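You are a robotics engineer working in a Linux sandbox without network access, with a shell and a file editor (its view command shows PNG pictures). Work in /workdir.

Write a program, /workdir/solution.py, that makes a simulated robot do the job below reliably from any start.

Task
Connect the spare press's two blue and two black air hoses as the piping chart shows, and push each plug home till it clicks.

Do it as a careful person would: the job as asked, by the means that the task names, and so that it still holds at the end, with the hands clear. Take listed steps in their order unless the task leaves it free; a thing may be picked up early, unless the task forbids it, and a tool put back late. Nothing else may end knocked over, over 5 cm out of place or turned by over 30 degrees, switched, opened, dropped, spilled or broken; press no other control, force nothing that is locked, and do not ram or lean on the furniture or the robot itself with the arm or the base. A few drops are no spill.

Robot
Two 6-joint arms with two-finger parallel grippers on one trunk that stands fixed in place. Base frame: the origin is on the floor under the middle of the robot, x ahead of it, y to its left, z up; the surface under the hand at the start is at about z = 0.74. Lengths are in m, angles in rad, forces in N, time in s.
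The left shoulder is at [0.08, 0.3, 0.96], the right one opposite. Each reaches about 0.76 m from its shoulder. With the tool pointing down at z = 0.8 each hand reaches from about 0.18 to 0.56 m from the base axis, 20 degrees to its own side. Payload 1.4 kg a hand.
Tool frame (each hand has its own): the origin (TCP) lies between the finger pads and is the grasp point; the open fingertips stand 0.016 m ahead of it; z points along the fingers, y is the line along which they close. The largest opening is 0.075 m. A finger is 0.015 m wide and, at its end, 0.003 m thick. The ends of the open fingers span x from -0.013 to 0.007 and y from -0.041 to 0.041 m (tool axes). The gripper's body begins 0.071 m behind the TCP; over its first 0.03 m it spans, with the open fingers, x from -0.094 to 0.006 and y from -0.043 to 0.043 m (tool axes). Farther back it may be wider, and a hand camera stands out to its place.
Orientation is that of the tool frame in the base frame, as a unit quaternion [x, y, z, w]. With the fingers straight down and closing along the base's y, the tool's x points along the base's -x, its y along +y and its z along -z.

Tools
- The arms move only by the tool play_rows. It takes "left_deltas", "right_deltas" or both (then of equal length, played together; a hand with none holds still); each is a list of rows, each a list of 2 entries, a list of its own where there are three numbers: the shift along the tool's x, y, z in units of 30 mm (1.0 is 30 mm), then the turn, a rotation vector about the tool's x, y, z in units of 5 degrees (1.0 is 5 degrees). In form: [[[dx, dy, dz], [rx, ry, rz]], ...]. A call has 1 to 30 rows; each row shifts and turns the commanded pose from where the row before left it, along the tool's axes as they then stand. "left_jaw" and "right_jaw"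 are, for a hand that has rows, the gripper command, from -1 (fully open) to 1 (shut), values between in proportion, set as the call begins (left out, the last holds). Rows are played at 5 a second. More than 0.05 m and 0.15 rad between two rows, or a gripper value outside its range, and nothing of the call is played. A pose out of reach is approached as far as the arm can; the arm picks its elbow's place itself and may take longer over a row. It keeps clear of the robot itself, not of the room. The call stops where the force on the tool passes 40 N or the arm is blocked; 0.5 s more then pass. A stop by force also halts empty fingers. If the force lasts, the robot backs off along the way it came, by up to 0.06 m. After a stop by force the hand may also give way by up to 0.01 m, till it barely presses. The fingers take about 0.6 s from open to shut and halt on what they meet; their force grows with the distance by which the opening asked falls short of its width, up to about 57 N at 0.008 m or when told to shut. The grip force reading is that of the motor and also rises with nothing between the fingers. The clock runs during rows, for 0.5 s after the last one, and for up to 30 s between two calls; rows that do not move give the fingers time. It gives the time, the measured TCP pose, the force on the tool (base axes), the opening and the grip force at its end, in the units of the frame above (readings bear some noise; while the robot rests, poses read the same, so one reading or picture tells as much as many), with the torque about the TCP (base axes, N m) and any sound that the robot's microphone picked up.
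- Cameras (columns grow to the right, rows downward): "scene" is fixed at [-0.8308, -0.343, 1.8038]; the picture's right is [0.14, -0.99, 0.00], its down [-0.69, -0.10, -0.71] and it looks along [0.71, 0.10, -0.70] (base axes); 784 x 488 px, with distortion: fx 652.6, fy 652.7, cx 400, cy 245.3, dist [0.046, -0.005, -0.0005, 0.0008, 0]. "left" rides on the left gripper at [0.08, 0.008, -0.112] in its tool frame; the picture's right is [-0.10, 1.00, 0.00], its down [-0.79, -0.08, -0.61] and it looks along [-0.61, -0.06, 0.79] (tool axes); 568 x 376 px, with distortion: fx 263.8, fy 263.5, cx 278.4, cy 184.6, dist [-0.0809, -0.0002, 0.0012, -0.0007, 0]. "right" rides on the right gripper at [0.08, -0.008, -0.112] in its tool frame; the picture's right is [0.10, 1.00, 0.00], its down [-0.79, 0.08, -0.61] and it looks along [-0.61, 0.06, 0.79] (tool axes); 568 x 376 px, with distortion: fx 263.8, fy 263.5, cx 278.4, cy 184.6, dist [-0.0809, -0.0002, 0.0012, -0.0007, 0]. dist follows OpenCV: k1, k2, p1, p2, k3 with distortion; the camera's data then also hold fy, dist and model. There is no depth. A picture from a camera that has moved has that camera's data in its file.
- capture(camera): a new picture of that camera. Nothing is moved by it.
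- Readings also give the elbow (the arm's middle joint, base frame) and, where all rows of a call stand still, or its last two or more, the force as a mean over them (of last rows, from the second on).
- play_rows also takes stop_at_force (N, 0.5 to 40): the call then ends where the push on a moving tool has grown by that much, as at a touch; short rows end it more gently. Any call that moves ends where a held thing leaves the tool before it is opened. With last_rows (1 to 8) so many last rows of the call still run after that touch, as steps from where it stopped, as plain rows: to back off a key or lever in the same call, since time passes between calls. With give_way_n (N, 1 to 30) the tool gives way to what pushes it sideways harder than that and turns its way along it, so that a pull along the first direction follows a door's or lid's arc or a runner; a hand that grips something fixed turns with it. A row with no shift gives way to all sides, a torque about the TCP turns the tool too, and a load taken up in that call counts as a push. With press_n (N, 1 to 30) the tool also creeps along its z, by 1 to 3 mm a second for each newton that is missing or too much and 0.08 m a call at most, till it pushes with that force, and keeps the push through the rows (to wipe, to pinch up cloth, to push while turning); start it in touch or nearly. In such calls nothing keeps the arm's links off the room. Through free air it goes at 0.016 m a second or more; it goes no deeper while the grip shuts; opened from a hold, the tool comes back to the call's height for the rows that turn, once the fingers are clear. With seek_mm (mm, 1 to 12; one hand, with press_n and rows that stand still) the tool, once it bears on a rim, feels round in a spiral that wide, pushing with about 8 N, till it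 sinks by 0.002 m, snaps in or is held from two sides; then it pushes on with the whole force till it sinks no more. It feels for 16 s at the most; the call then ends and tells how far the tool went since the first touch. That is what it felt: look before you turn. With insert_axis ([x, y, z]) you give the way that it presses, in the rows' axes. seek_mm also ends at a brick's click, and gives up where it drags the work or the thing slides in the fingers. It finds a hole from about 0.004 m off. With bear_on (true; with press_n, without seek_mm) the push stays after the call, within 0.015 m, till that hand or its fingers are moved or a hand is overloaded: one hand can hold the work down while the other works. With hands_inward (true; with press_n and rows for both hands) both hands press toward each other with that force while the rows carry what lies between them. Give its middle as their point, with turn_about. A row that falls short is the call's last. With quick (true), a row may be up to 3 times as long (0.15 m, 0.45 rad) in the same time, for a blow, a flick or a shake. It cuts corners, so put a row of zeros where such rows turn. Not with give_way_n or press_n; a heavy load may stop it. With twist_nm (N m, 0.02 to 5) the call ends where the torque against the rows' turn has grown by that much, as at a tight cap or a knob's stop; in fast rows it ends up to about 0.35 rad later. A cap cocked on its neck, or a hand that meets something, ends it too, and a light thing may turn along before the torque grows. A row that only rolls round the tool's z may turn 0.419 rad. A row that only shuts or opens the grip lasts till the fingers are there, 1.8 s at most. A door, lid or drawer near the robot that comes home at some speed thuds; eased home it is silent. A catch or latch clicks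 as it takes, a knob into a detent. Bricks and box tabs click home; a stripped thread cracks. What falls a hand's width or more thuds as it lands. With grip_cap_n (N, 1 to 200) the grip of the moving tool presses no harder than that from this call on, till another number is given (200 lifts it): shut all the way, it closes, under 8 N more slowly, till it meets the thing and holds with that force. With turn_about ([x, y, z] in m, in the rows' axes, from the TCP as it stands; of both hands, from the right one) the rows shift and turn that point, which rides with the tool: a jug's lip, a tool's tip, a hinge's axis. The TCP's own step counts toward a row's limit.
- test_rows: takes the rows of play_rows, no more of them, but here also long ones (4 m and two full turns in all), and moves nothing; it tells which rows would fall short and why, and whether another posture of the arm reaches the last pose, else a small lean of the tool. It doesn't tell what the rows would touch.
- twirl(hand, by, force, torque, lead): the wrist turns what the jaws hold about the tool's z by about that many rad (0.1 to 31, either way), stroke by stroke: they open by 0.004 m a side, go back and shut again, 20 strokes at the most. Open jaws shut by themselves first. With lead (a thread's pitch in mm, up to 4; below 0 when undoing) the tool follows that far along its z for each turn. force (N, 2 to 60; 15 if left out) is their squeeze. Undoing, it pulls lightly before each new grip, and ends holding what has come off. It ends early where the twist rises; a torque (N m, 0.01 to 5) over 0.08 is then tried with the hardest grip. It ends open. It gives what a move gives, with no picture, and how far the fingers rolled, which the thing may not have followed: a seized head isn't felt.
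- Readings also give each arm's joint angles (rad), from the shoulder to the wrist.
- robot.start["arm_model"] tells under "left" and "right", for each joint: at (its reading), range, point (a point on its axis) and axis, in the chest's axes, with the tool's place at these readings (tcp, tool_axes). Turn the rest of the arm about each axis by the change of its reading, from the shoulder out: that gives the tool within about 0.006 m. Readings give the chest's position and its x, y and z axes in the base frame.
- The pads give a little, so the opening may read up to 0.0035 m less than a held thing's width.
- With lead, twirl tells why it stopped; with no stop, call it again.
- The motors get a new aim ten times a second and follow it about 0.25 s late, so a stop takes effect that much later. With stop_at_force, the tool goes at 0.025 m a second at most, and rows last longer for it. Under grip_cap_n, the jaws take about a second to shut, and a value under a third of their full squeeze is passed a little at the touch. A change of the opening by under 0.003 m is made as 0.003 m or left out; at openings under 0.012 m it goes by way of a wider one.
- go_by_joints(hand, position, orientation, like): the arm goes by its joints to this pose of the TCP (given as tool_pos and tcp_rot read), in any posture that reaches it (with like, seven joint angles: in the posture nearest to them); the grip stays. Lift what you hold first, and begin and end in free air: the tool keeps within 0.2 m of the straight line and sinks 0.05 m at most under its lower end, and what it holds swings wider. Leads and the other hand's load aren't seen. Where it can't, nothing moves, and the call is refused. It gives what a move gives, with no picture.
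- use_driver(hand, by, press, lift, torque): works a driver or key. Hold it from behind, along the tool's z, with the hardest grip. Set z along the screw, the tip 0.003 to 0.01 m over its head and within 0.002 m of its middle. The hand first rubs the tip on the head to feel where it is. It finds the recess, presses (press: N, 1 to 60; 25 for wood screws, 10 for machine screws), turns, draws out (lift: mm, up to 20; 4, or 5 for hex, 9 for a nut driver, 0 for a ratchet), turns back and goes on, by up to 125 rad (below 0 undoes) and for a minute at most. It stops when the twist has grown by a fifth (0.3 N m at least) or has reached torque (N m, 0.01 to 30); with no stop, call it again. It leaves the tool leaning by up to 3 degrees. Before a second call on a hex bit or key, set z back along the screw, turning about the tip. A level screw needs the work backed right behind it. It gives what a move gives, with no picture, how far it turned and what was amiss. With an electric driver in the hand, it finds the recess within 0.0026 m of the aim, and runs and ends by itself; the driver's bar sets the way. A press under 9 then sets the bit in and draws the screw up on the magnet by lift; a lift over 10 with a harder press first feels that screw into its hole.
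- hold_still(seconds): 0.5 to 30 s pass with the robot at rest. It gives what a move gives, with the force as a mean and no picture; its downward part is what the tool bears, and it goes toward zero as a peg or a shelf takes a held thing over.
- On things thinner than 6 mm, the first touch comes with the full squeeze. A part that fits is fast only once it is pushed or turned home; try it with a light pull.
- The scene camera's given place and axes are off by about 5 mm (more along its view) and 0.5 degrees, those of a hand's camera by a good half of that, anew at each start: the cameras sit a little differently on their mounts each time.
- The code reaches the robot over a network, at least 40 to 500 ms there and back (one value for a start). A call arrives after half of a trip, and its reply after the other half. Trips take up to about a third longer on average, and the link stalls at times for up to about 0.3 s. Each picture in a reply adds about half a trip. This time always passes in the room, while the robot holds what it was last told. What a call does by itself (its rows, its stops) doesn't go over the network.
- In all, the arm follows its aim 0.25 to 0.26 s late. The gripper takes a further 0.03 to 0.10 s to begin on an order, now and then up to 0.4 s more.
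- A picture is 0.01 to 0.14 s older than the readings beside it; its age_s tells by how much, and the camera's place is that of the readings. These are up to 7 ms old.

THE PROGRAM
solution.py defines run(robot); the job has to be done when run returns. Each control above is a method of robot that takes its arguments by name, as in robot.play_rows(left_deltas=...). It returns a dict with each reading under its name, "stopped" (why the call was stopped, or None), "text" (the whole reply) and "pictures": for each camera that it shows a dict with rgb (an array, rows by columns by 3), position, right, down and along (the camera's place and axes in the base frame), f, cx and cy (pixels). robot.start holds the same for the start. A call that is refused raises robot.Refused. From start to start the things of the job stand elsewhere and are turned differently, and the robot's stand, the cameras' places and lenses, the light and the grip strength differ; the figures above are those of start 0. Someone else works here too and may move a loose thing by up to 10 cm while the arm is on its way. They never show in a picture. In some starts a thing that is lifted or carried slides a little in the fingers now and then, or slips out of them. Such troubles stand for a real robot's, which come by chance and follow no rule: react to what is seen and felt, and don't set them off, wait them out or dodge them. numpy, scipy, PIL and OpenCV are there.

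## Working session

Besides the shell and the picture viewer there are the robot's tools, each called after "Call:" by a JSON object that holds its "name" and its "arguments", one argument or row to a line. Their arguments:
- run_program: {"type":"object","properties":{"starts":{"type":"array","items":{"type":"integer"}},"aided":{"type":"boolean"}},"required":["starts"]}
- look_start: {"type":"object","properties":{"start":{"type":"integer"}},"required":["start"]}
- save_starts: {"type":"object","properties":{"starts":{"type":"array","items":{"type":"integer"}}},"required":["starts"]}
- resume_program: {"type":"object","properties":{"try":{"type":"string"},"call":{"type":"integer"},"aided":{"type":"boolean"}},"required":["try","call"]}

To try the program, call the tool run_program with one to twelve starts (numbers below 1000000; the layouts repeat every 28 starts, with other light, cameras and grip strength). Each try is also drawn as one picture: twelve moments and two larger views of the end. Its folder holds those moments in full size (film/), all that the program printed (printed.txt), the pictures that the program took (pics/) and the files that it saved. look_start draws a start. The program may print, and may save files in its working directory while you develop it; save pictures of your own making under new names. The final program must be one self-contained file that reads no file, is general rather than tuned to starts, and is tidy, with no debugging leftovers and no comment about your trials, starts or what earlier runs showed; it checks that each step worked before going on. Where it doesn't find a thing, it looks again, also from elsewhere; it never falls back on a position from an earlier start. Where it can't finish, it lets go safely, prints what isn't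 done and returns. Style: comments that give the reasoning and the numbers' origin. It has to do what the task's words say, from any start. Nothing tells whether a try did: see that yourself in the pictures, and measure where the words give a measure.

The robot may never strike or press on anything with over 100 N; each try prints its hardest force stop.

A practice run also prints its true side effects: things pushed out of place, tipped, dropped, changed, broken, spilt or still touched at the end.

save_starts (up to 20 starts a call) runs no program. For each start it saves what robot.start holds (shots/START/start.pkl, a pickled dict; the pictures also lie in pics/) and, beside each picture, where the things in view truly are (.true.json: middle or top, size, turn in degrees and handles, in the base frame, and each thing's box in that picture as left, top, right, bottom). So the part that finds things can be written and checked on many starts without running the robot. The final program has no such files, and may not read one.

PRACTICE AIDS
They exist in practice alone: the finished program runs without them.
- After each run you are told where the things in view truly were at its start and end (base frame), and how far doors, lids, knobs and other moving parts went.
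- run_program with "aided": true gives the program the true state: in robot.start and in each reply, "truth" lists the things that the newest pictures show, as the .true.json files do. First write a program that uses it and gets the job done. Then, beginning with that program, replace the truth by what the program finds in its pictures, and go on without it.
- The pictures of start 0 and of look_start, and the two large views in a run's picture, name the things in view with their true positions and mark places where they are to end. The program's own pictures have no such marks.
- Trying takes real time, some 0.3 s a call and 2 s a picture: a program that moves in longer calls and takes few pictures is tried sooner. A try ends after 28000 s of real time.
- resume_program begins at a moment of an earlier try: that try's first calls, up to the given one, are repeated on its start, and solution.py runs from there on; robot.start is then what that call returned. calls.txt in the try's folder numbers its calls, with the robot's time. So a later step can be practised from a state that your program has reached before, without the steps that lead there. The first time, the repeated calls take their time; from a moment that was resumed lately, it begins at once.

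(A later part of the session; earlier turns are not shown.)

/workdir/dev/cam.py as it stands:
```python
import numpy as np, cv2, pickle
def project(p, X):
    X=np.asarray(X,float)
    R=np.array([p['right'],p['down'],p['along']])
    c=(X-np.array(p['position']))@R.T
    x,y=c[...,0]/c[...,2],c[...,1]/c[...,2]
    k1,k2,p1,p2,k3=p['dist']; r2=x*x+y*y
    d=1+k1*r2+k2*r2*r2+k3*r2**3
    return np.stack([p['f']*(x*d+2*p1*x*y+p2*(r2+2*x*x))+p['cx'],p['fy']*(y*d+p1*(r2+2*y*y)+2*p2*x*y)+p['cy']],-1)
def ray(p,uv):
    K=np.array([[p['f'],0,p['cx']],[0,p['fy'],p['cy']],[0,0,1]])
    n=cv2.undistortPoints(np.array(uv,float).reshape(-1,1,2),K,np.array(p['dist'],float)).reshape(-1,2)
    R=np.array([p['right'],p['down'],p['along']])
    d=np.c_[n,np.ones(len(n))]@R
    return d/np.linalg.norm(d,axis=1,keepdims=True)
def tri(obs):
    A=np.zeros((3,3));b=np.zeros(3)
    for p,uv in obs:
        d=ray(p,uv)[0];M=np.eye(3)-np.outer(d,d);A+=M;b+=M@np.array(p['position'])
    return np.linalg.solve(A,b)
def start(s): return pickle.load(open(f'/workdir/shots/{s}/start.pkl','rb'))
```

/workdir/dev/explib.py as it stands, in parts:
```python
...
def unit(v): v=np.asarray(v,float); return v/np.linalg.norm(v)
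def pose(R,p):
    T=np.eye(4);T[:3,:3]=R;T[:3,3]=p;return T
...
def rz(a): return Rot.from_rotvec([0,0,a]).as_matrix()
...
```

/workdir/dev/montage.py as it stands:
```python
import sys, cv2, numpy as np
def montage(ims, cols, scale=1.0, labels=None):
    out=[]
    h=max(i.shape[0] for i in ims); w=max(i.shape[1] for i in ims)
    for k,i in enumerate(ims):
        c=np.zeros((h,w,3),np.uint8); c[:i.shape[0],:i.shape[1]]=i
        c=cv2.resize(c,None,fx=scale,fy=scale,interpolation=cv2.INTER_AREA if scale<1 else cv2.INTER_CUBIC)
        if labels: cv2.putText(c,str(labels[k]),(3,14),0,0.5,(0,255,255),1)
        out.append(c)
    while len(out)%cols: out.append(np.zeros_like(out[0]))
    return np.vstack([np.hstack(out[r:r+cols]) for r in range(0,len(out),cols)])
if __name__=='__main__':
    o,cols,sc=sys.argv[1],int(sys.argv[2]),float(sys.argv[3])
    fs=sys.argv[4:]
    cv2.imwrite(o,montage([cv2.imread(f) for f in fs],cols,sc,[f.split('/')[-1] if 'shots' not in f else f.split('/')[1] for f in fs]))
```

View /workdir/dev/m.png

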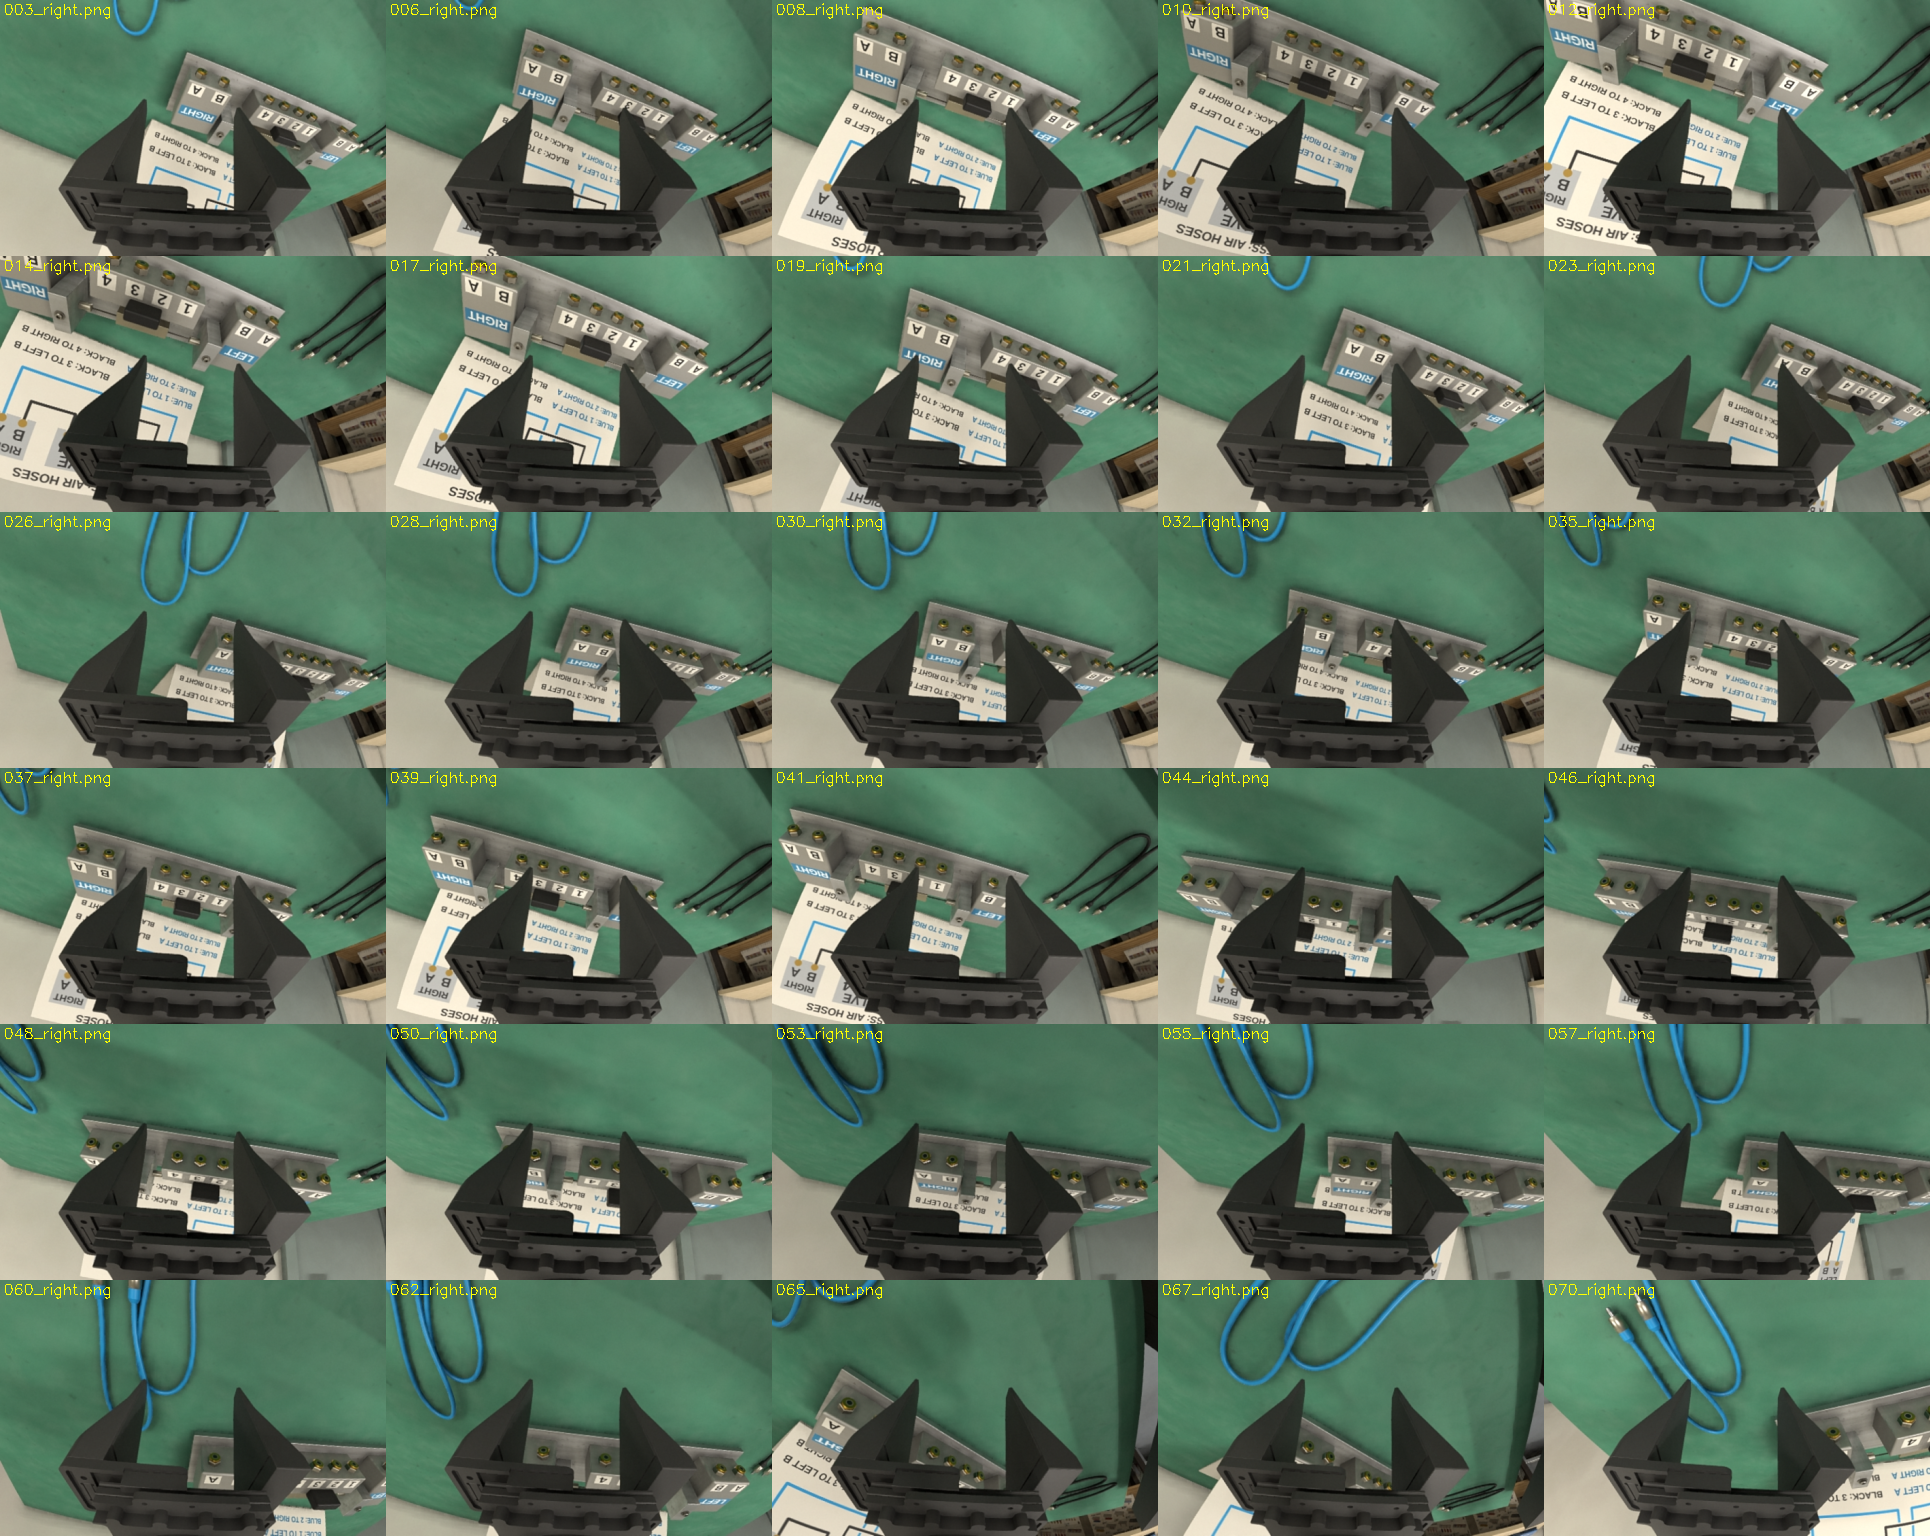

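```bash
cd /workdir; python3 - <<'E'
import cv2,numpy as np
d='runs/004_start7/pics/'
a=cv2.imread(d+'017_right.png')[10:215,100:490][::-1,::-1]
b=cv2.imread(d+'062_right.png')[220:330,190:390][::-1,::-1]
a=cv2.resize(a,None,fx=4,fy=4,interpolation=cv2.INTER_CUBIC)
b=cv2.resize(b,(1560,858),interpolation=cv2.INTER_CUBIC)
cv2.imwrite('dev/z.png',np.vstack([a,cv2.convertScaleAbs(b[150:750],alpha=1.6)]))
E
ls runs/004_start7/pics/*scene.png
```

```text
runs/004_start7/pics/000_scene.png
runs/004_start7/pics/051_scene.png
runs/004_start7/pics/063_scene.png
```

View /workdir/dev/z.png

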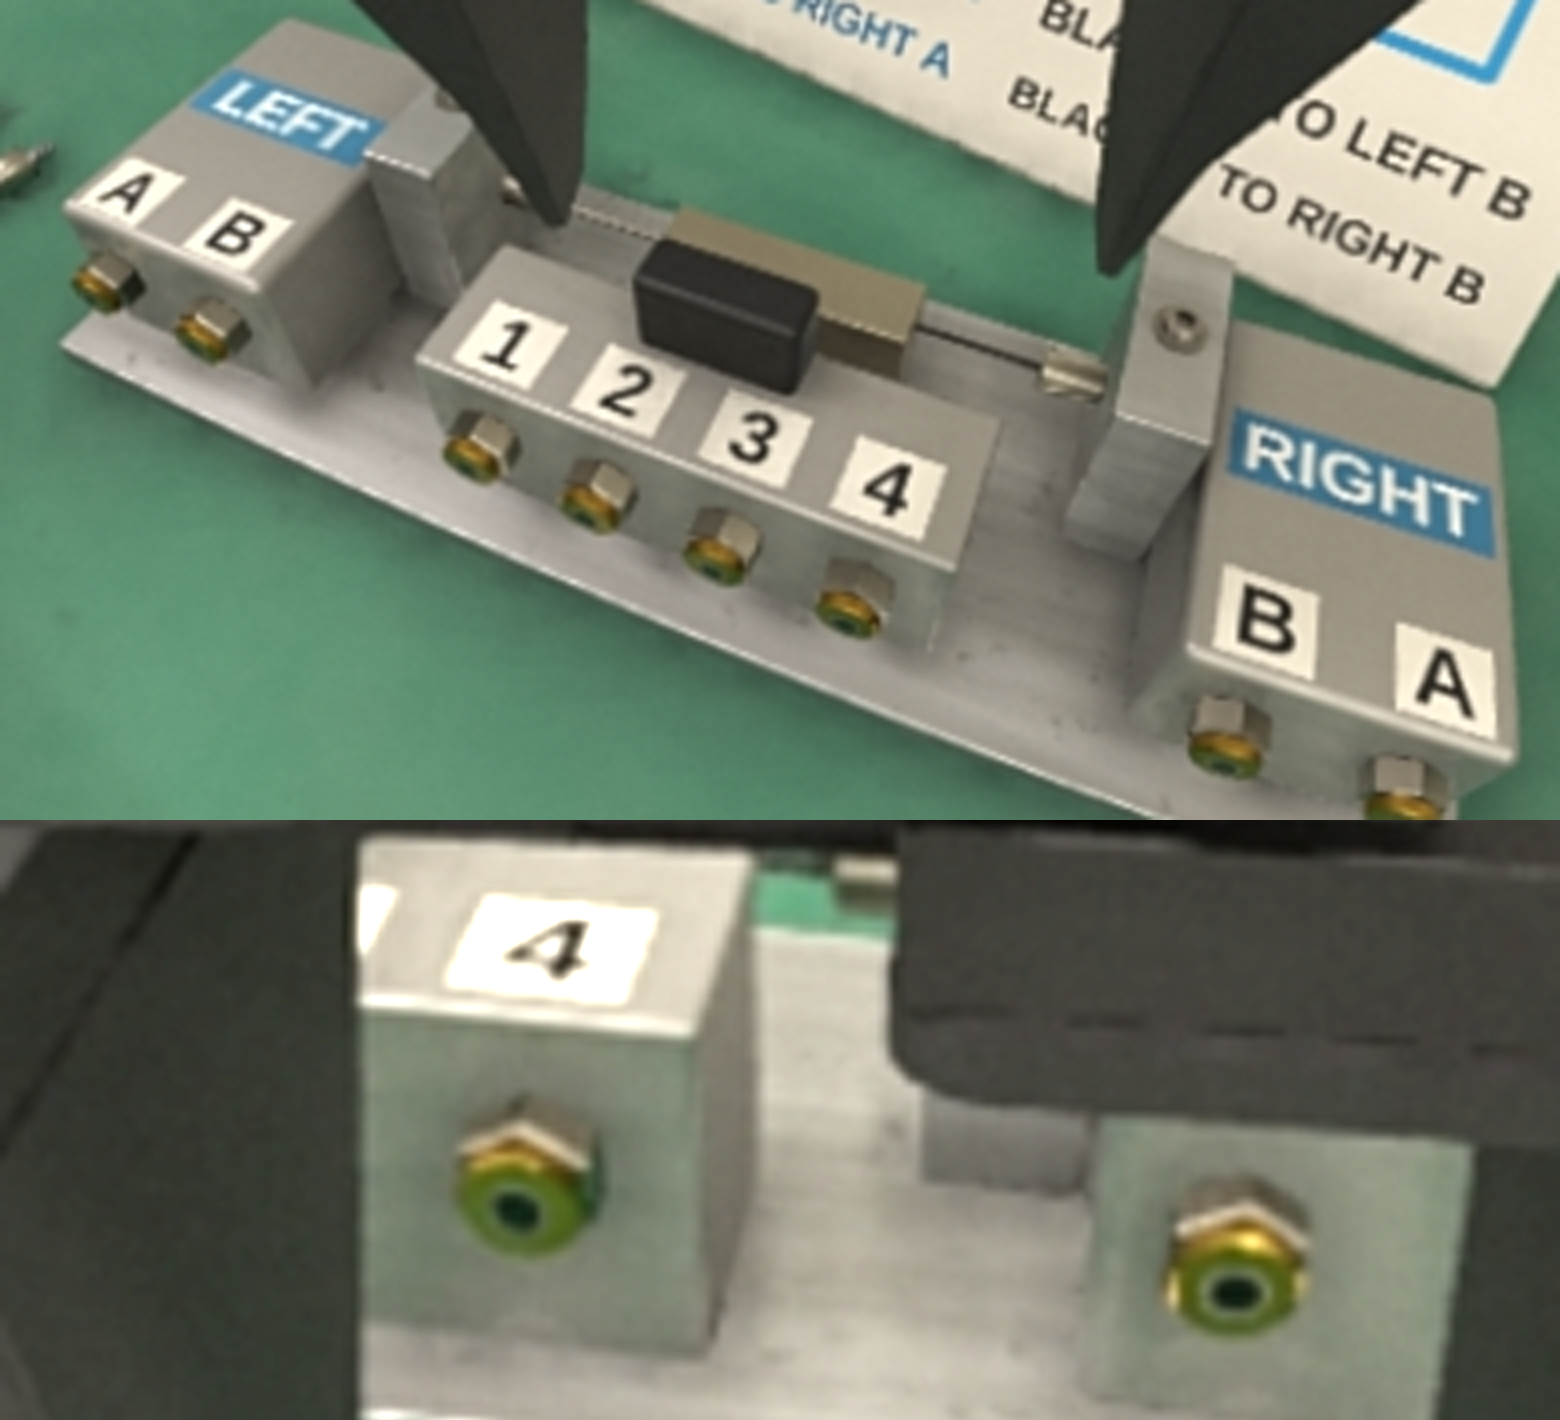

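```bash
cd /workdir; cat > dev/t1.py <<'E'
import sys; sys.path.insert(0,'dev')
from cam import *; from explib import *; from montage import montage
L=pickle.load(open('runs/004_start7/log.pkl','rb'))
P=pose(rz(-77*D),[0.49,0.014,0.74])
print([ (i,l['tag']) for i,l in enumerate(L)])
out=[]
for i in (2,6,13,20):
    p=L[i]['pic']
    im=p['rgb'][:,:,::-1].copy()
    s=3
    im=cv2.resize(im,None,fx=s,fy=s,interpolation=cv2.INTER_CUBIC)
    c=np.array([[-.21,-.065,0,1],[.21,-.065,0,1],[.21,.065,0,1],[-.21,.065,0,1]])@P.T
    pts=np.concatenate([np.linspace(c[k,:3],c[(k+1)%4,:3],20) for k in range(4)])
    uv=(project(p,pts)+.5)*s-.5
    cv2.polylines(im,[uv.astype(np.int32)],True,(0,0,255),1)
    out.append(im[:800])
cv2.imwrite('dev/m.png',montage(out,2,0.55))
E
python3 dev/t1.py
```

```text
[(0, '(0.2, -0.08, 0.2, 15, 10, 0)'), (1, '(0.12, -0.08, 0.2, 15, 10, 0)'), (2, '(0.04, -0.08, 0.2, 15, 10, 0)'), (3, '(-0.04, -0.08, 0.2, 15, 10, 0)'), (4, '(-0.12, -0.08, 0.2, 15, 10, 0)'), (5, '(-0.12, -0.01, 0.15, 15, 10, 0)'), (6, '(-0.04, -0.01, 0.15, 15, 10, 0)'), (7, '(0.04, -0.01, 0.15, 15, 10, 0)'), (8, '(0.12, -0.01, 0.15, 15, 10, 0)'), (9, '(0.2, -0.01, 0.15, 15, 10, 0)'), (10, '(0.2, -0.09, 0.12, 10, 15, 0)'), (11, '(0.15, -0.09, 0.12, 10, 15, 0)'), (12, '(0.1, -0.09, 0.12, 10, 15, 0)'), (13, '(0.05, -0.09, 0.12, 10, 15, 0)'), (14, '(0, -0.09, 0.12, 10, 15, 0)'), (15, '(-0.05, -0.09, 0.12, 10, 15, 0)'), (16, '(-0.1, -0.09, 0.12, 10, 15, 0)'), (17, '(-0.15, -0.09, 0.12, 10, 15, 0)'), (18, '(-0.15, -0.11, 0.06, 0, 25, 0)'), (19, '(-0.1, -0.11, 0.06, 0, 25, 0)'), (20, '(-0.05, -0.11, 0.06, 0, 25, 0)'), (21, '(0, -0.11, 0.06, 0, 25, 0)'), (22, 'scene'), (23, '(0.05, -0.11, 0.06, 0, 25, 0)'), (24, '(0.1, -0.11, 0.06, 0, 25, 0)'), (25, '(0.15, -0.11, 0.06, 0, 25, 0)'), (26, '(0.15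, -0.12, 0.05, 0, 0, 0)'), (27, '(0.03, -0.12, 0.05, 0, 0, 0)'), (28, 'scene'), (29, '(0.03, -0.12, 0.05, 40, 10, 0)'), (30, '(0.15, -0.12, 0.05, 40, 10, 0)'), (31, '(0.15, -0.12, 0.05, -30, 10, 0)'), (32, '(0.15, -0.12, 0.2, 0, 0, 0)')]
```

View /workdir/dev/m.png

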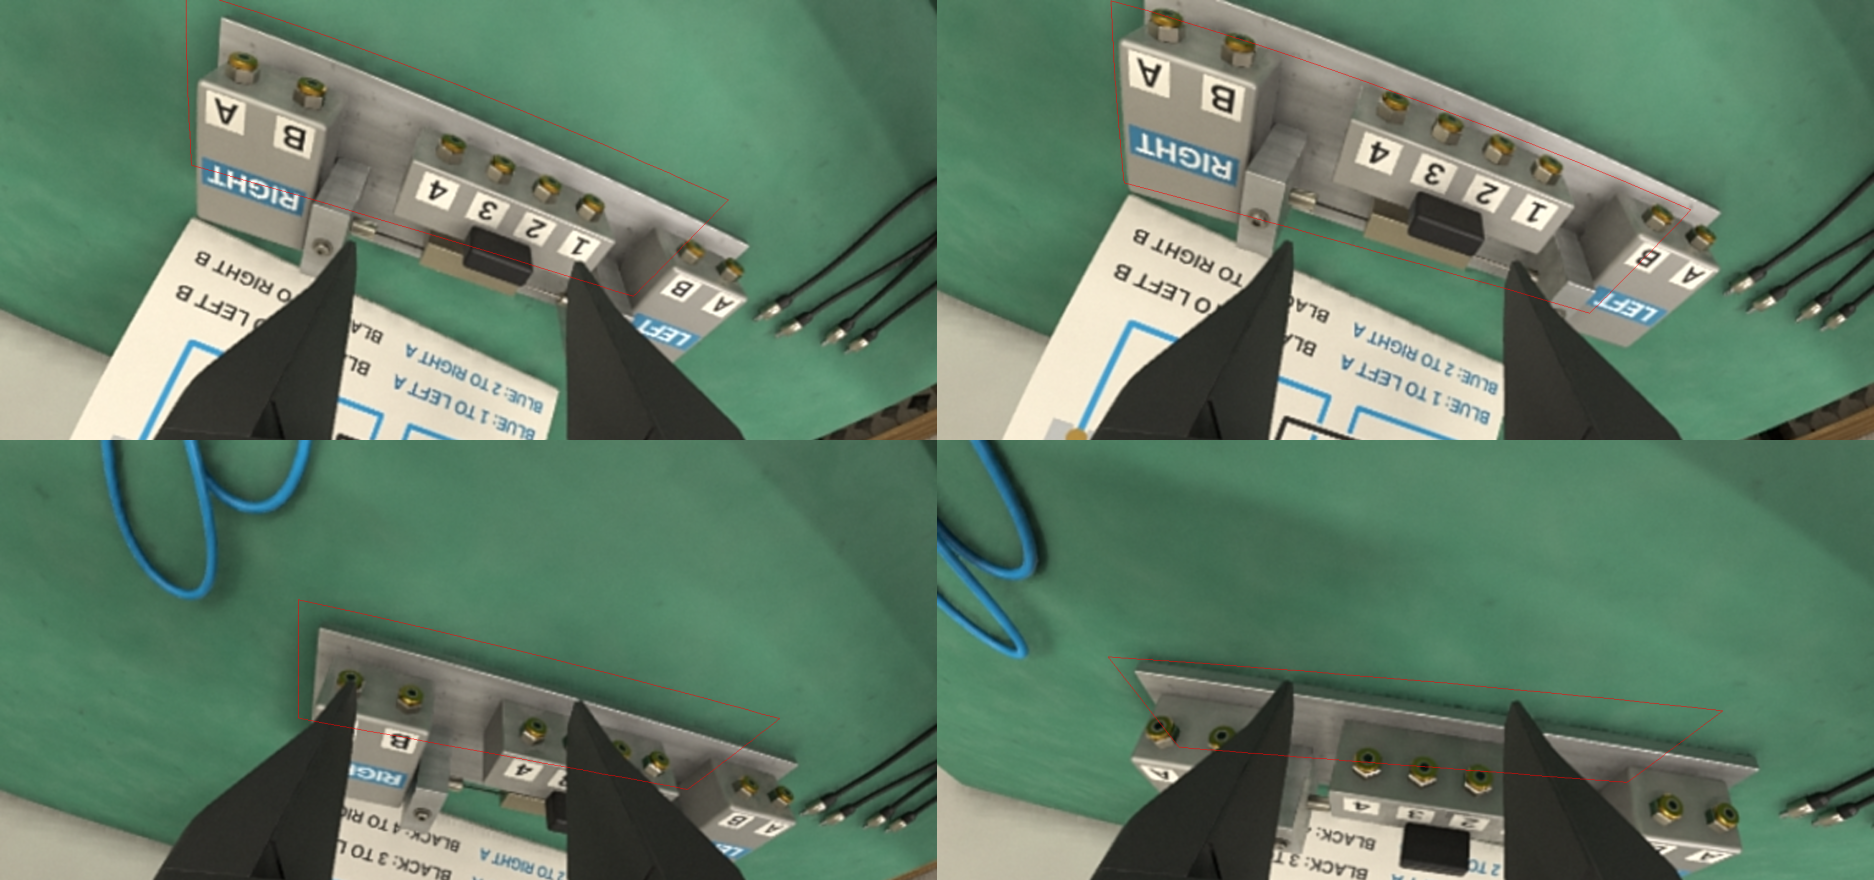

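```bash
cd /workdir; cat > dev/t2.py <<'E'
import sys; sys.path.insert(0,'dev')
from cam import *; from explib import *
from scipy.optimize import least_squares
L=pickle.load(open('runs/004_start7/log.pkl','rb'))
P=pose(rz(-77*D),[0.49,0.014,0.74])
p=L[6]['pic']
z=lambda X,Y:(489-((X+.5)/4-.5),214-((Y+.5)/4-.5))
names='pz bx0 bx1 by0 by1 bz vx vy0 vy1 vz la lb l1 l2 lw ly0 ly1 vly0 vly1 nx0 nx1 ny0 ny1 py vpy pzz kx ky0 ky1'.split()
x0=dict(pz=.01,bx0=.13,bx1=.2,by0=-.045,by1=.05,bz=.06,vx=.07,vy0=-.04,vy1=0,vz=.06,la=.18,lb=.14,l1=.05,l2=.016,lw=.01,ly0=-.04,ly1=-.02,vly0=-.035,vly1=-.015,nx0=.13,nx1=.2,ny0=0,ny1=.02,py=-.055,vpy=-.05,pzz=.04,kx=.02,ky0=-.01,ky1=0)
def pts(d):
    g=type('g',(),d)
    o=[((-.21,-.065,g.pz),(62,343)),((-g.bx1,g.by0,g.bz),(65,208)),((-g.bx0,g.by0,g.bz),(258,290)),((-g.bx1,g.by1,g.bz),(290,18)),((-g.bx0,g.by0,g.pz),(305,388)),
    ((-g.vx,g.vy0,g.vz),(418,357)),((g.vx,g.vy0,g.vz),(953,570)),((-g.vx,g.vy1,g.vz),(510,247)),((g.vx,g.vy1,g.vz),(1000,423)),((g.vx,g.vy0,g.pz),(930,652)),
    ((g.bx0,g.by0,g.bz),(1190,652)),((g.bx1,g.by0,g.bz),(1513,758)),((g.bx1,g.by1,g.bz),(1495,398)),((g.bx0,g.by0,g.pz),(1125,715))]
    lab=[(-g.la,0,[(122,158),(183,180),(140,220),(80,198)]),(-g.lb,0,[(228,198),(293,222),(250,265),(185,240)]),(-g.l1,1,[(497,300),(568,325),(525,385),(453,360)]),(-g.l2,1,[(610,343),(687,370),(648,435),(570,407)]),(g.l2,1,[(730,392),(812,422),(783,488),(700,455)]),(g.l1,1,[(860,437),(947,470),(920,538),(832,503)]),(g.lb,0,[(1228,565),(1320,597),(1312,680),(1213,648)]),(g.la,0,[(1400,622),(1495,652),(1495,737),(1395,703)])]
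    prt=[(92,297),(198,342),(470,467),(588,513),(712,567),(847,622),(1222,763),None]
    for (x,v,c),pp in zip(lab,prt):
        y0,y1,zz=(g.vly0,g.vly1,g.vz) if v else (g.ly0,g.ly1,g.bz)
        o+=list(zip([(x-g.lw,y1,zz),(x+g.lw,y1,zz),(x+g.lw,y0,zz),(x-g.lw,y0,zz)],c))
        if pp:o.append(((x,g.vpy if v else g.py,g.pzz),pp))
    o+=list(zip([(g.nx0,g.ny1,g.bz),(g.nx1,g.ny1,g.bz),(g.nx1,g.ny0,g.bz),(g.nx0,g.ny0,g.bz),(-g.nx1,g.ny1,g.bz),(-g.nx1,g.ny0,g.bz)],[(1238,405),(1493,487),(1497,558),(1225,475),(225,70),(190,105)]))
    o+=list(zip([(-g.kx,g.ky0,.094),(g.kx,g.ky0,.094),(g.kx,g.ky1,.094),(-g.kx,g.ky1,.094)],[(632,278),(800,333),(820,292),(665,240)]))
    return np.array([a for a,b in o]),np.array([z(*b) for a,b in o])
def f(x):
    X,uv=pts(dict(zip(names,x[6:])))
    T=P@pose(Rot.from_rotvec(x[:3]).as_matrix(),x[3:6])
    return np.r_[(project(p,X@T[:3,:3].T+T[:3,3])-uv).ravel(),(x[6]-.01)*300]
r=least_squares(f,np.r_[np.zeros(6),[x0[n] for n in names]],loss='soft_l1')
print(np.sqrt(np.mean(r.fun**2)),r.x[:6]);print({n:round(float(v),4) for n,v in zip(names,r.x[6:])})
E
python3 dev/t2.py
```

```text
0.6272354839035719 [-0.0025  0.0446 -0.0137 -0.0169 -0.0123 -0.019 ]
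{'pz': 0.0162, 'bx0': 0.1267, 'bx1': 0.1998, 'by0': -0.0449, 'by1': 0.0527, 'bz': 0.0673, 'vx': 0.0726, 'vy0': -0.0459, 'vy1': -0.0046, 'vz': 0.0674, 'la': 0.1852, 'lb': 0.144, 'l1': 0.0525, 'l2': 0.0176, 'lw': 0.0112, 'ly0': -0.041, 'ly1': -0.022, 'vly0': -0.0417, 'vly1': -0.0219, 'nx0': 0.1305, 'nx1': 0.1981, 'ny0': 0.0031, 'ny1': 0.0232, 'py': -0.0582, 'vpy': -0.0581, 'pzz': 0.0467, 'kx': 0.0217, 'ky0': -0.017, 'ky1': -0.0032}
```

```bash
cd /workdir; python3 dev/montage.py dev/m.png 5 0.68 $(for i in 0 3 5 12 14 16 18 20 22 25 27 2 8 15; do echo shots/$i/pics/000_right.png; done; for i in 1 9 11 13 17 21 26 6 10 19 23; do echo shots/$i/pics/000_left.png; done)
```

```text
(no output)
```

View /workdir/dev/m.png

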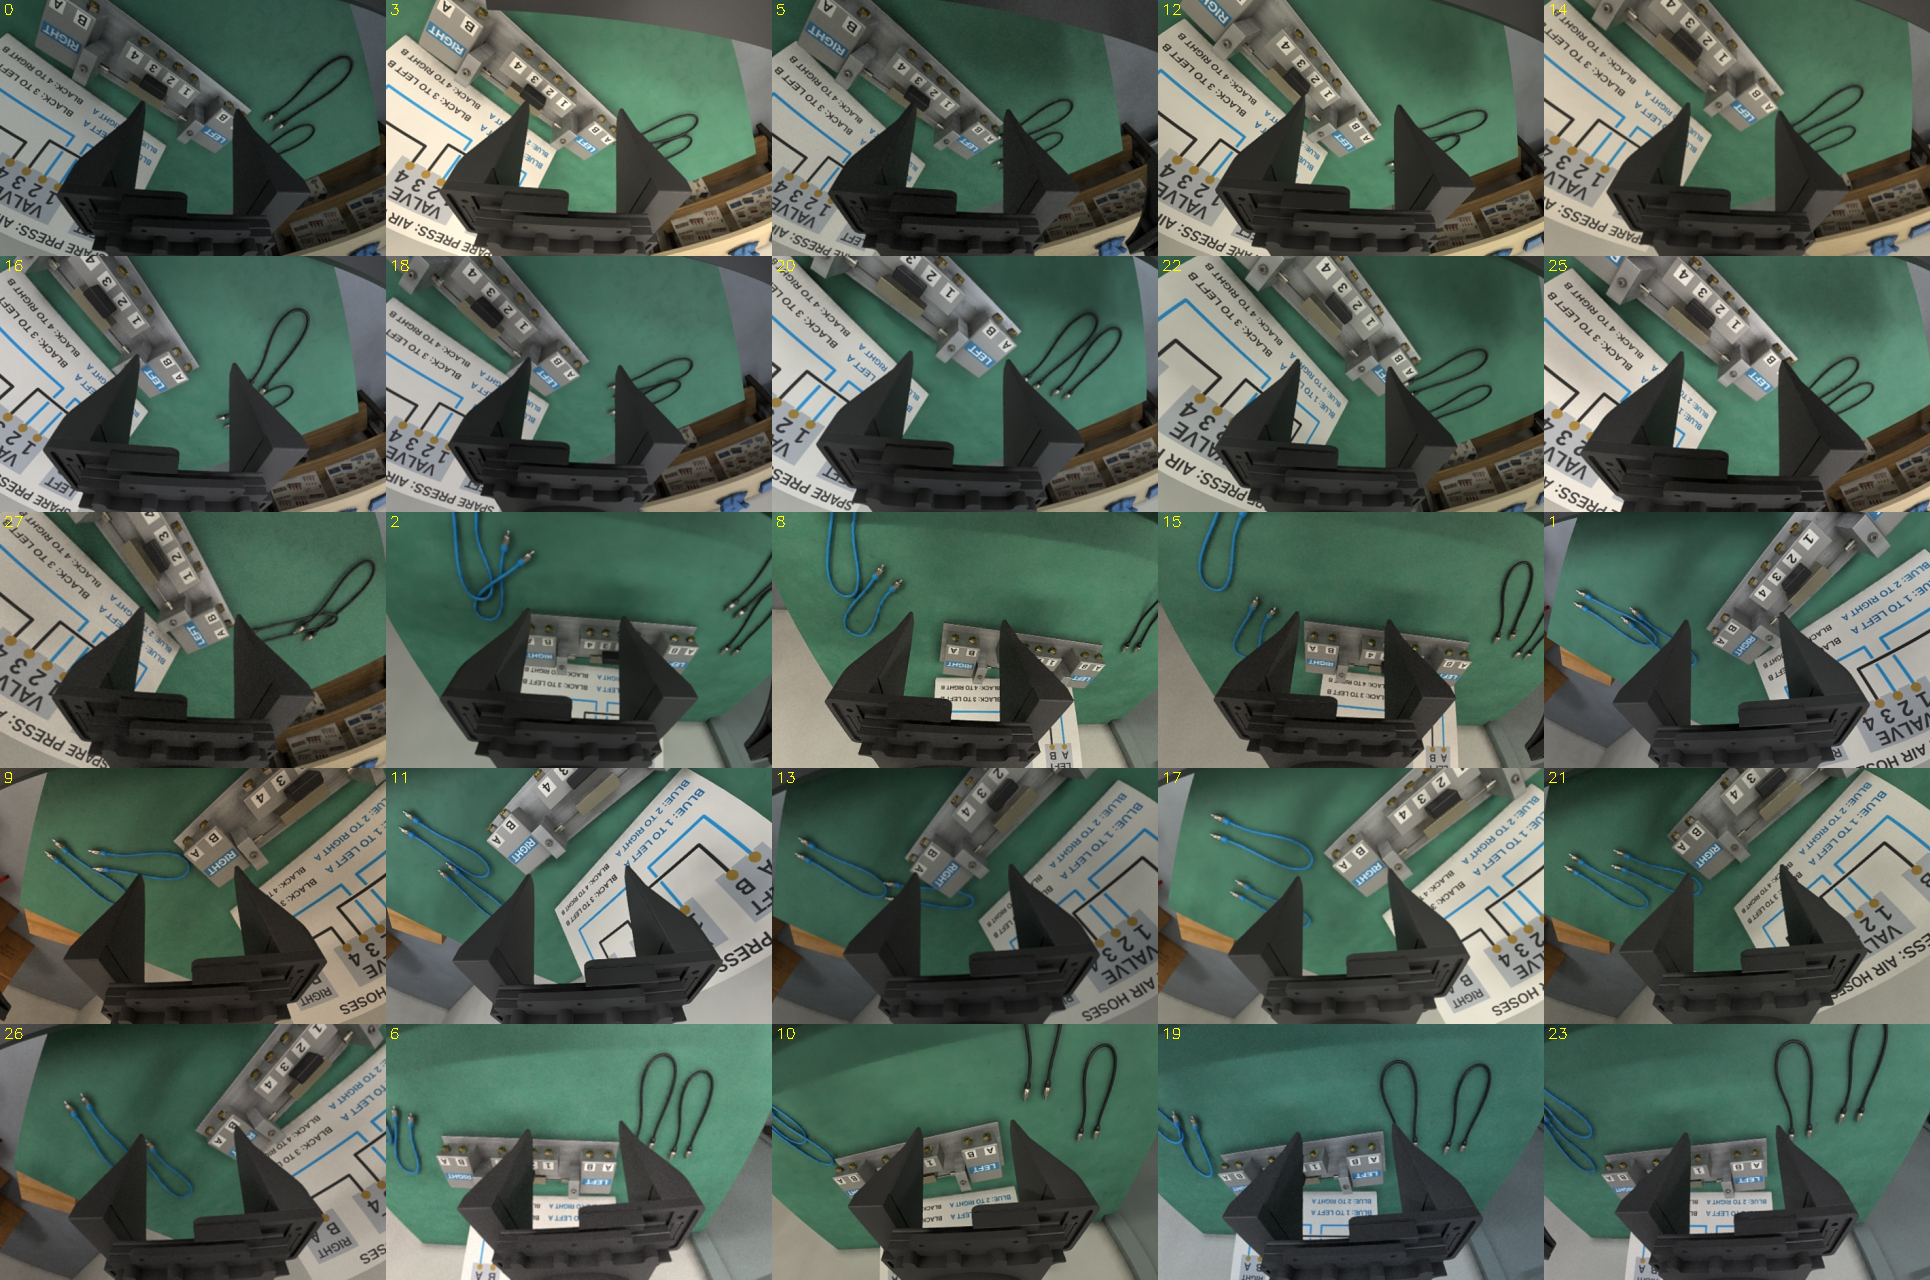

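```bash
cd /workdir; cat > dev/pm.py <<'E'
import sys; sys.path.insert(0,'/workdir/dev')
from explib import *
from scipy.optimize import least_squares
from scipy.ndimage import map_coordinates
G0={'pz': 0.0162, 'bx0': 0.1267, 'bx1': 0.1998, 'by0': -0.0449, 'by1': 0.0527, 'bz': 0.0673, 'vx': 0.0726, 'vy1': -0.0046, 'la': 0.1852, 'lb': 0.144, 'l1': 0.0525, 'l2': 0.0176, 'lw': 0.0112, 'ly0': -0.041, 'ly1': -0.022, 'nx0': 0.1305, 'nx1': 0.1981, 'ny0': 0.0031, 'ny1': 0.0232, 'py': -0.0582, 'pzz': 0.0467, 'kx': 0.0217, 'ky0': -0.017, 'ky1': -0.0032,'kz':.094,'br':.0025,'rr':.0075,'hx':.21,'hy':.065,'pb':0.0}
def camT(p): return pose(np.array([p['right'],p['down'],p['along']]).T,p['position'])
def proj(p,C,X):
    c=(X-C[:3,3])@C[:3,:3]
    x,y=c[...,0]/c[...,2],c[...,1]/c[...,2]
    k1,k2,p1,p2,k3=p['dist']; r2=x*x+y*y
    d=1+k1*r2+k2*r2*r2+k3*r2**3
    return np.stack([p['f']*(x*d+2*p1*x*y+p2*(r2+2*x*x))+p['cx'],p['fy']*(y*d+p1*(r2+2*y*y)+2*p2*x*y)+p['cy']],-1)
def model(d):
    g=type('g',(),d);X=[];N=[];K=[];Tg=[]
    def seg(a,b,out,kind,n):
        a,b=np.array(a,float),np.array(b,float)
        for t in (np.arange(n)+1)/(n+1): X.append(a+(b-a)*t);N.append(out);K.append(kind);Tg.append(unit(b-a))
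    def rect(x0,x1,y0,y1,z,kind,nx,ny):
        seg((x0,y0,z),(x1,y0,z),(0,-1,0),kind,nx);seg((x0,y1,z),(x1,y1,z),(0,1,0),kind,nx)
        seg((x0,y0,z),(x0,y1,z),(-1,0,0),kind,ny);seg((x1,y0,z),(x1,y1,z),(1,0,0),kind,ny)
    for s in (-1,1):
        for x in (g.la,g.lb,g.l1,g.l2):
            rect(s*x-g.lw,s*x+g.lw,g.ly0,g.ly1,g.bz,0,5,4)
            for a in np.arange(8)*np.pi/4:
                o=np.array([np.cos(a),0,np.sin(a)]);t=np.array([-o[2],0,o[0]])
                X.append(np.array([s*x,g.py,g.pzz])+g.br*o);N.append(o);K.append(3);Tg.append(t)
            for a in np.radians([200,235,270,305,340]):
                o=np.array([np.cos(a),0,np.sin(a)]);t=np.array([-o[2],0,o[0]])
                X.append(np.array([s*x,g.py+.001,g.pzz])+g.rr*o);N.append(o);K.append(4);Tg.append(t)
        a,b=sorted((s*g.nx0,s*g.nx1));rect(a,b,g.ny0,g.ny1,g.bz,1,10,3)
        seg((s*g.hx,-g.hy,g.pz),(s*g.hx,g.hy,g.pz),(s,0,0),2,10)
    seg((-g.hx,-g.hy,g.pz),(g.hx,-g.hy,g.pz),(0,-1,0),6,40)
    seg((-g.hx,-g.hy,g.pb),(g.hx,-g.hy,g.pb),(0,0,-1),2,40)
    seg((-g.hx,g.hy,g.pz),(g.hx,g.hy,g.pz),(0,1,0),2,40)
    seg((-g.kx,g.ky1,g.kz),(g.kx,g.ky1,g.kz),(0,1,0),5,6)
    return np.array(X),np.array(N,float),np.array(Tg),np.array(K)
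def boxes(d):
    g=type('g',(),d);e=.0006
    B=[((-g.vx,g.by0,0),(g.vx,g.vy1,g.bz-e)),((-g.kx,g.ky0,0),(g.kx,g.ky1-e,g.kz-e)),((-.21+e,-.065+e,0),(.21-e,.065-e,g.pz-e)),((-.04,.015,0),(.04,.04,.05))]
    for s in (-1,1):
        a,b=sorted((s*g.bx0,s*g.bx1));B.append(((a,g.by0,0),(b,g.by1,g.bz-e)))
        a,b=sorted((s*.106,s*.127));B.append(((a,-.008,0),(b,.05,.085)))
    return np.array(B,float)
def hidden(B,X,c):
    d=c-X;d[np.abs(d)<1e-9]=1e-9
    t0=(B[:,None,0]-X)/d;t1=(B[:,None,1]-X)/d
    lo=np.minimum(t0,t1).max(-1);hi=np.maximum(t0,t1).min(-1)
    return ((hi>np.maximum(lo,0))&(lo<1)).any(0)
def chans(rgb,sig=.7):
    im=cv2.GaussianBlur(rgb.astype(np.float32),(0,0),sig)
    im/=im.mean()/100
    r,g,b=im[...,0],im[...,1],im[...,2];L=(r+g+b)/3
    # each channel is high inside the feature
    return [L,(b-r),(r-g)*1.5+.2*L,-L,(g-b)*1.0-0.3*L,-L,L]
def gripmask(p):
    im=cv2.GaussianBlur(p['rgb'].astype(np.float32),(0,0),1)
    m=(im.max(2)<np.percentile(im[330:360,200:380].max(2),90)*1.25+8)&(im[...,1]-im[...,0]<12)
    m=cv2.morphologyEx(m.astype(np.uint8),cv2.MORPH_OPEN,np.ones((3,3)))
    n,l=cv2.connectedComponents(m);k=np.bincount(l[330:360,200:380].ravel(),minlength=2);k[0]=0
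    m=(l==k.argmax()).astype(np.uint8)
    m=cv2.morphologyEx(m,cv2.MORPH_CLOSE,np.ones((9,9)))
    return cv2.dilate(m,np.ones((7,7)))>0
def geom(p,C,M,B,mask):
    X,N,Tg,K=M
    uv=proj(p,C,X);t=proj(p,C,X+Tg*1e-4)-uv;t/=np.linalg.norm(t,axis=1,keepdims=True)
    n=np.c_[t[:,1],-t[:,0]];n*=np.sign(((proj(p,C,X+N*1e-4)-uv)*n).sum(1))[:,None]
    H,W=p['rgb'].shape[:2]
    ok=(uv[:,0]>3)&(uv[:,0]<W-4)&(uv[:,1]>3)&(uv[:,1]<H-4)&~hidden(B,X,C[:3,3])&(((X-C[:3,3])@C[:3,2])>.03)
    v=C[:3,3]-X;v/=np.linalg.norm(v,axis=1,keepdims=True)
    ok&=~(np.isin(K,(3,4))&(-v[:,1]<.4))
    ok&=~(np.isin(K,(0,1))&(v[:,2]<.3))
    ok&=~((K==2)&(np.abs(N[:,0])>0)&((v*N).sum(1)>0))
    ok&=~((K==2)&(N[:,2]<0)&(v[:,1]>0))
    if mask is not None: ok[ok]&=~mask[uv[ok,1].round().astype(int),uv[ok,0].round().astype(int)]
    return uv,n,ok
def measure(ch,uv,n,K,rng):
    s=np.arange(-rng-1,rng+1.01,.5);P=uv[:,None]+n[:,None]*s[None,:,None]
    V=np.zeros(P.shape[:2])
    for k in np.unique(K): V[K==k]=map_coordinates(ch[k],[P[K==k,:,1],P[K==k,:,0]],order=1,mode='nearest')
    g=V[:,:-2]-V[:,2:];s=s[1:-1]
    j=(g*np.exp(-.5*(s/rng)**2))[:,1:-1].argmax(1)+1;i=np.arange(len(j))
    a,b,c=g[i,j-1],g[i,j],g[i,j+1];den=a-2*b+c
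    off=s[j]+.25*np.clip((a-c)/np.minimum(den,-1e-6),-2,2)
    return off,b
def step(C,x): return C@pose(Rot.from_rotvec(x[:3]).as_matrix(),x[3:6])
def coarse(p,C,M,B,mask,R=32):
    ch=chans(p['rgb'],1.3);K=M[3];best=(-1e9,)
    gx=np.array([np.gradient(c,axis=1)*~mask for c in ch]);gy=np.array([np.gradient(c,axis=0)*~mask for c in ch])
    H,W=mask.shape
    for a in np.arange(-R,R+1,2.)/264:
      for b in np.arange(-R,R+1,2.)/264:
        C2=step(C,[a,b,0,0,0,0])
        if a==-R/264 and b==a:
            uv,n,ok=geom(p,C,M,B,None);X=M[0][ok];n=n[ok];k=K[ok]
        u=proj(p,C2,X).round().astype(int);u[:,0]=u[:,0].clip(0,W-1);u[:,1]=u[:,1].clip(0,H-1)
        sc=np.clip(-(gx[k,u[:,1],u[:,0]]*n[:,0]+gy[k,u[:,1],u[:,0]]*n[:,1]),-3,6).sum()
        if sc>best[0]:best=(sc,C2)
    return best[1]
def track(p,C,M,B,mask,rngs=(5,4,3,2,1.5,1.5)):
    ch=chans(p['rgb'])
    for rng in rngs:
        uv,n,ok=geom(p,C,M,B,mask);off,st=measure(ch,uv[ok],n[ok],M[3][ok],rng)
        g=st>4;idx=np.flatnonzero(ok)[g];tg=uv[idx]+n[idx]*off[g,None];nn=n[idx]
        r=least_squares(lambda x:np.r_[((proj(p,step(C,x),M[0][idx])-tg)*nn).sum(1),x*[10,10,10,30,30,30]],np.zeros(6),loss='cauchy',f_scale=rng/4,x_scale=[1,1,1,.3,.3,.3])
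        C=step(C,r.x)
    return C,idx,tg,nn,r.fun[:-6]
def draw(p,C,M,B,mask=None,s=3):
    im=cv2.resize(p['rgb'][:,:,::-1],None,fx=s,fy=s,interpolation=cv2.INTER_CUBIC)
    uv,n,ok=geom(p,C,M,B,mask)
    for u in (uv[ok]+.5)*s-.5: cv2.circle(im,tuple((u*8).round().astype(int)),10,(0,0,255),-1,cv2.LINE_AA,3)
    return im
E
cat > dev/t3.py <<'E'
from pm import *; from montage import montage
L=[l for l in pickle.load(open('runs/004_start7/log.pkl','rb')) if l['tag']!='scene']
P=pose(rz(-77*D),[0.49,0.014,0.74])
G=dict(G0);M=model(G);B=boxes(G)
Cs=[];Ms=[]
for l in L:
    p=l['pic'];m=gripmask(p);Ms.append(m)
    C=coarse(p,np.linalg.inv(P)@camT(p),M,B,m);Cs.append(C)
names=[n for n in G if n not in('hx','hy','pb','bx0','bx1','by0','by1','vx','vy1','kx','ky0','kz')]
for it in range(3):
    O=[]
    for i,l in enumerate(L):
        Cs[i],idx,tg,nn,res=track(l['pic'],Cs[i],M,B,Ms[i]);O.append((idx,tg,nn,np.mean(np.abs(res)<.5)))
    use=[i for i in range(len(L)) if O[i][3]>.55 and len(O[i][0])>80]
    print([(len(o[0]),round(o[3],2)) for o in O] if it==2 else len(use))
    def f(x):
        X=model({**G,**dict(zip(names,x[:len(names)]))})[0];y=x[len(names):].reshape(-1,6)
        return np.concatenate([((proj(L[i]['pic'],step(Cs[i],y[k]),X[O[i][0]])-O[i][1])*O[i][2]).sum(1) for k,i in enumerate(use)])
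    r=least_squares(f,np.r_[[G[n] for n in names],np.zeros(6*len(use))],loss='cauchy',f_scale=.3,x_scale='jac',max_nfev=12)
    G.update(zip(names,r.x));M=model(G);B=boxes(G)
    for k,i in enumerate(use):Cs[i]=step(Cs[i],r.x[len(names):].reshape(-1,6)[k])
    print(np.median(np.abs(r.fun)),{n:round(float(G[n]),4) for n in names})
pickle.dump((G,Cs,use),open('dev/ba.pkl','wb'))
for i in use:
    E=camT(L[i]['pic']);C=P@Cs[i]
    print(i,(C[:3,3]-E[:3,3])*1000,Rot.from_matrix(E[:3,:3].T@C[:3,:3]).as_rotvec()/D)
cv2.imwrite('dev/m.png',montage([draw(L[i]['pic'],Cs[i],M,B,Ms[i])[100:900,200:1500] for i in (7,15,20,26)],2,.75))
E
cd dev && ln -sf ../runs runs && ln -sf . dev; cd ..; time PYTHONPATH=dev python3 dev/t3.py
```

```text
Traceback (most recent call last):
  File "/workdir/dev/t3.py", line 1, in <module>
    from pm import *; from montage import montage
    ^^^^^^^^^^^^^^^^
  File "/workdir/dev/pm.py", line 2, in <module>
    from explib import *
  File "/workdir/dev/explib.py", line 1, in <module>
    import time, pickle, numpy as np, cv2
ModuleNotFoundError: No module named 'cv2'

real	0m0.150s
user	0m0.187s
sys	0m0.021s
```

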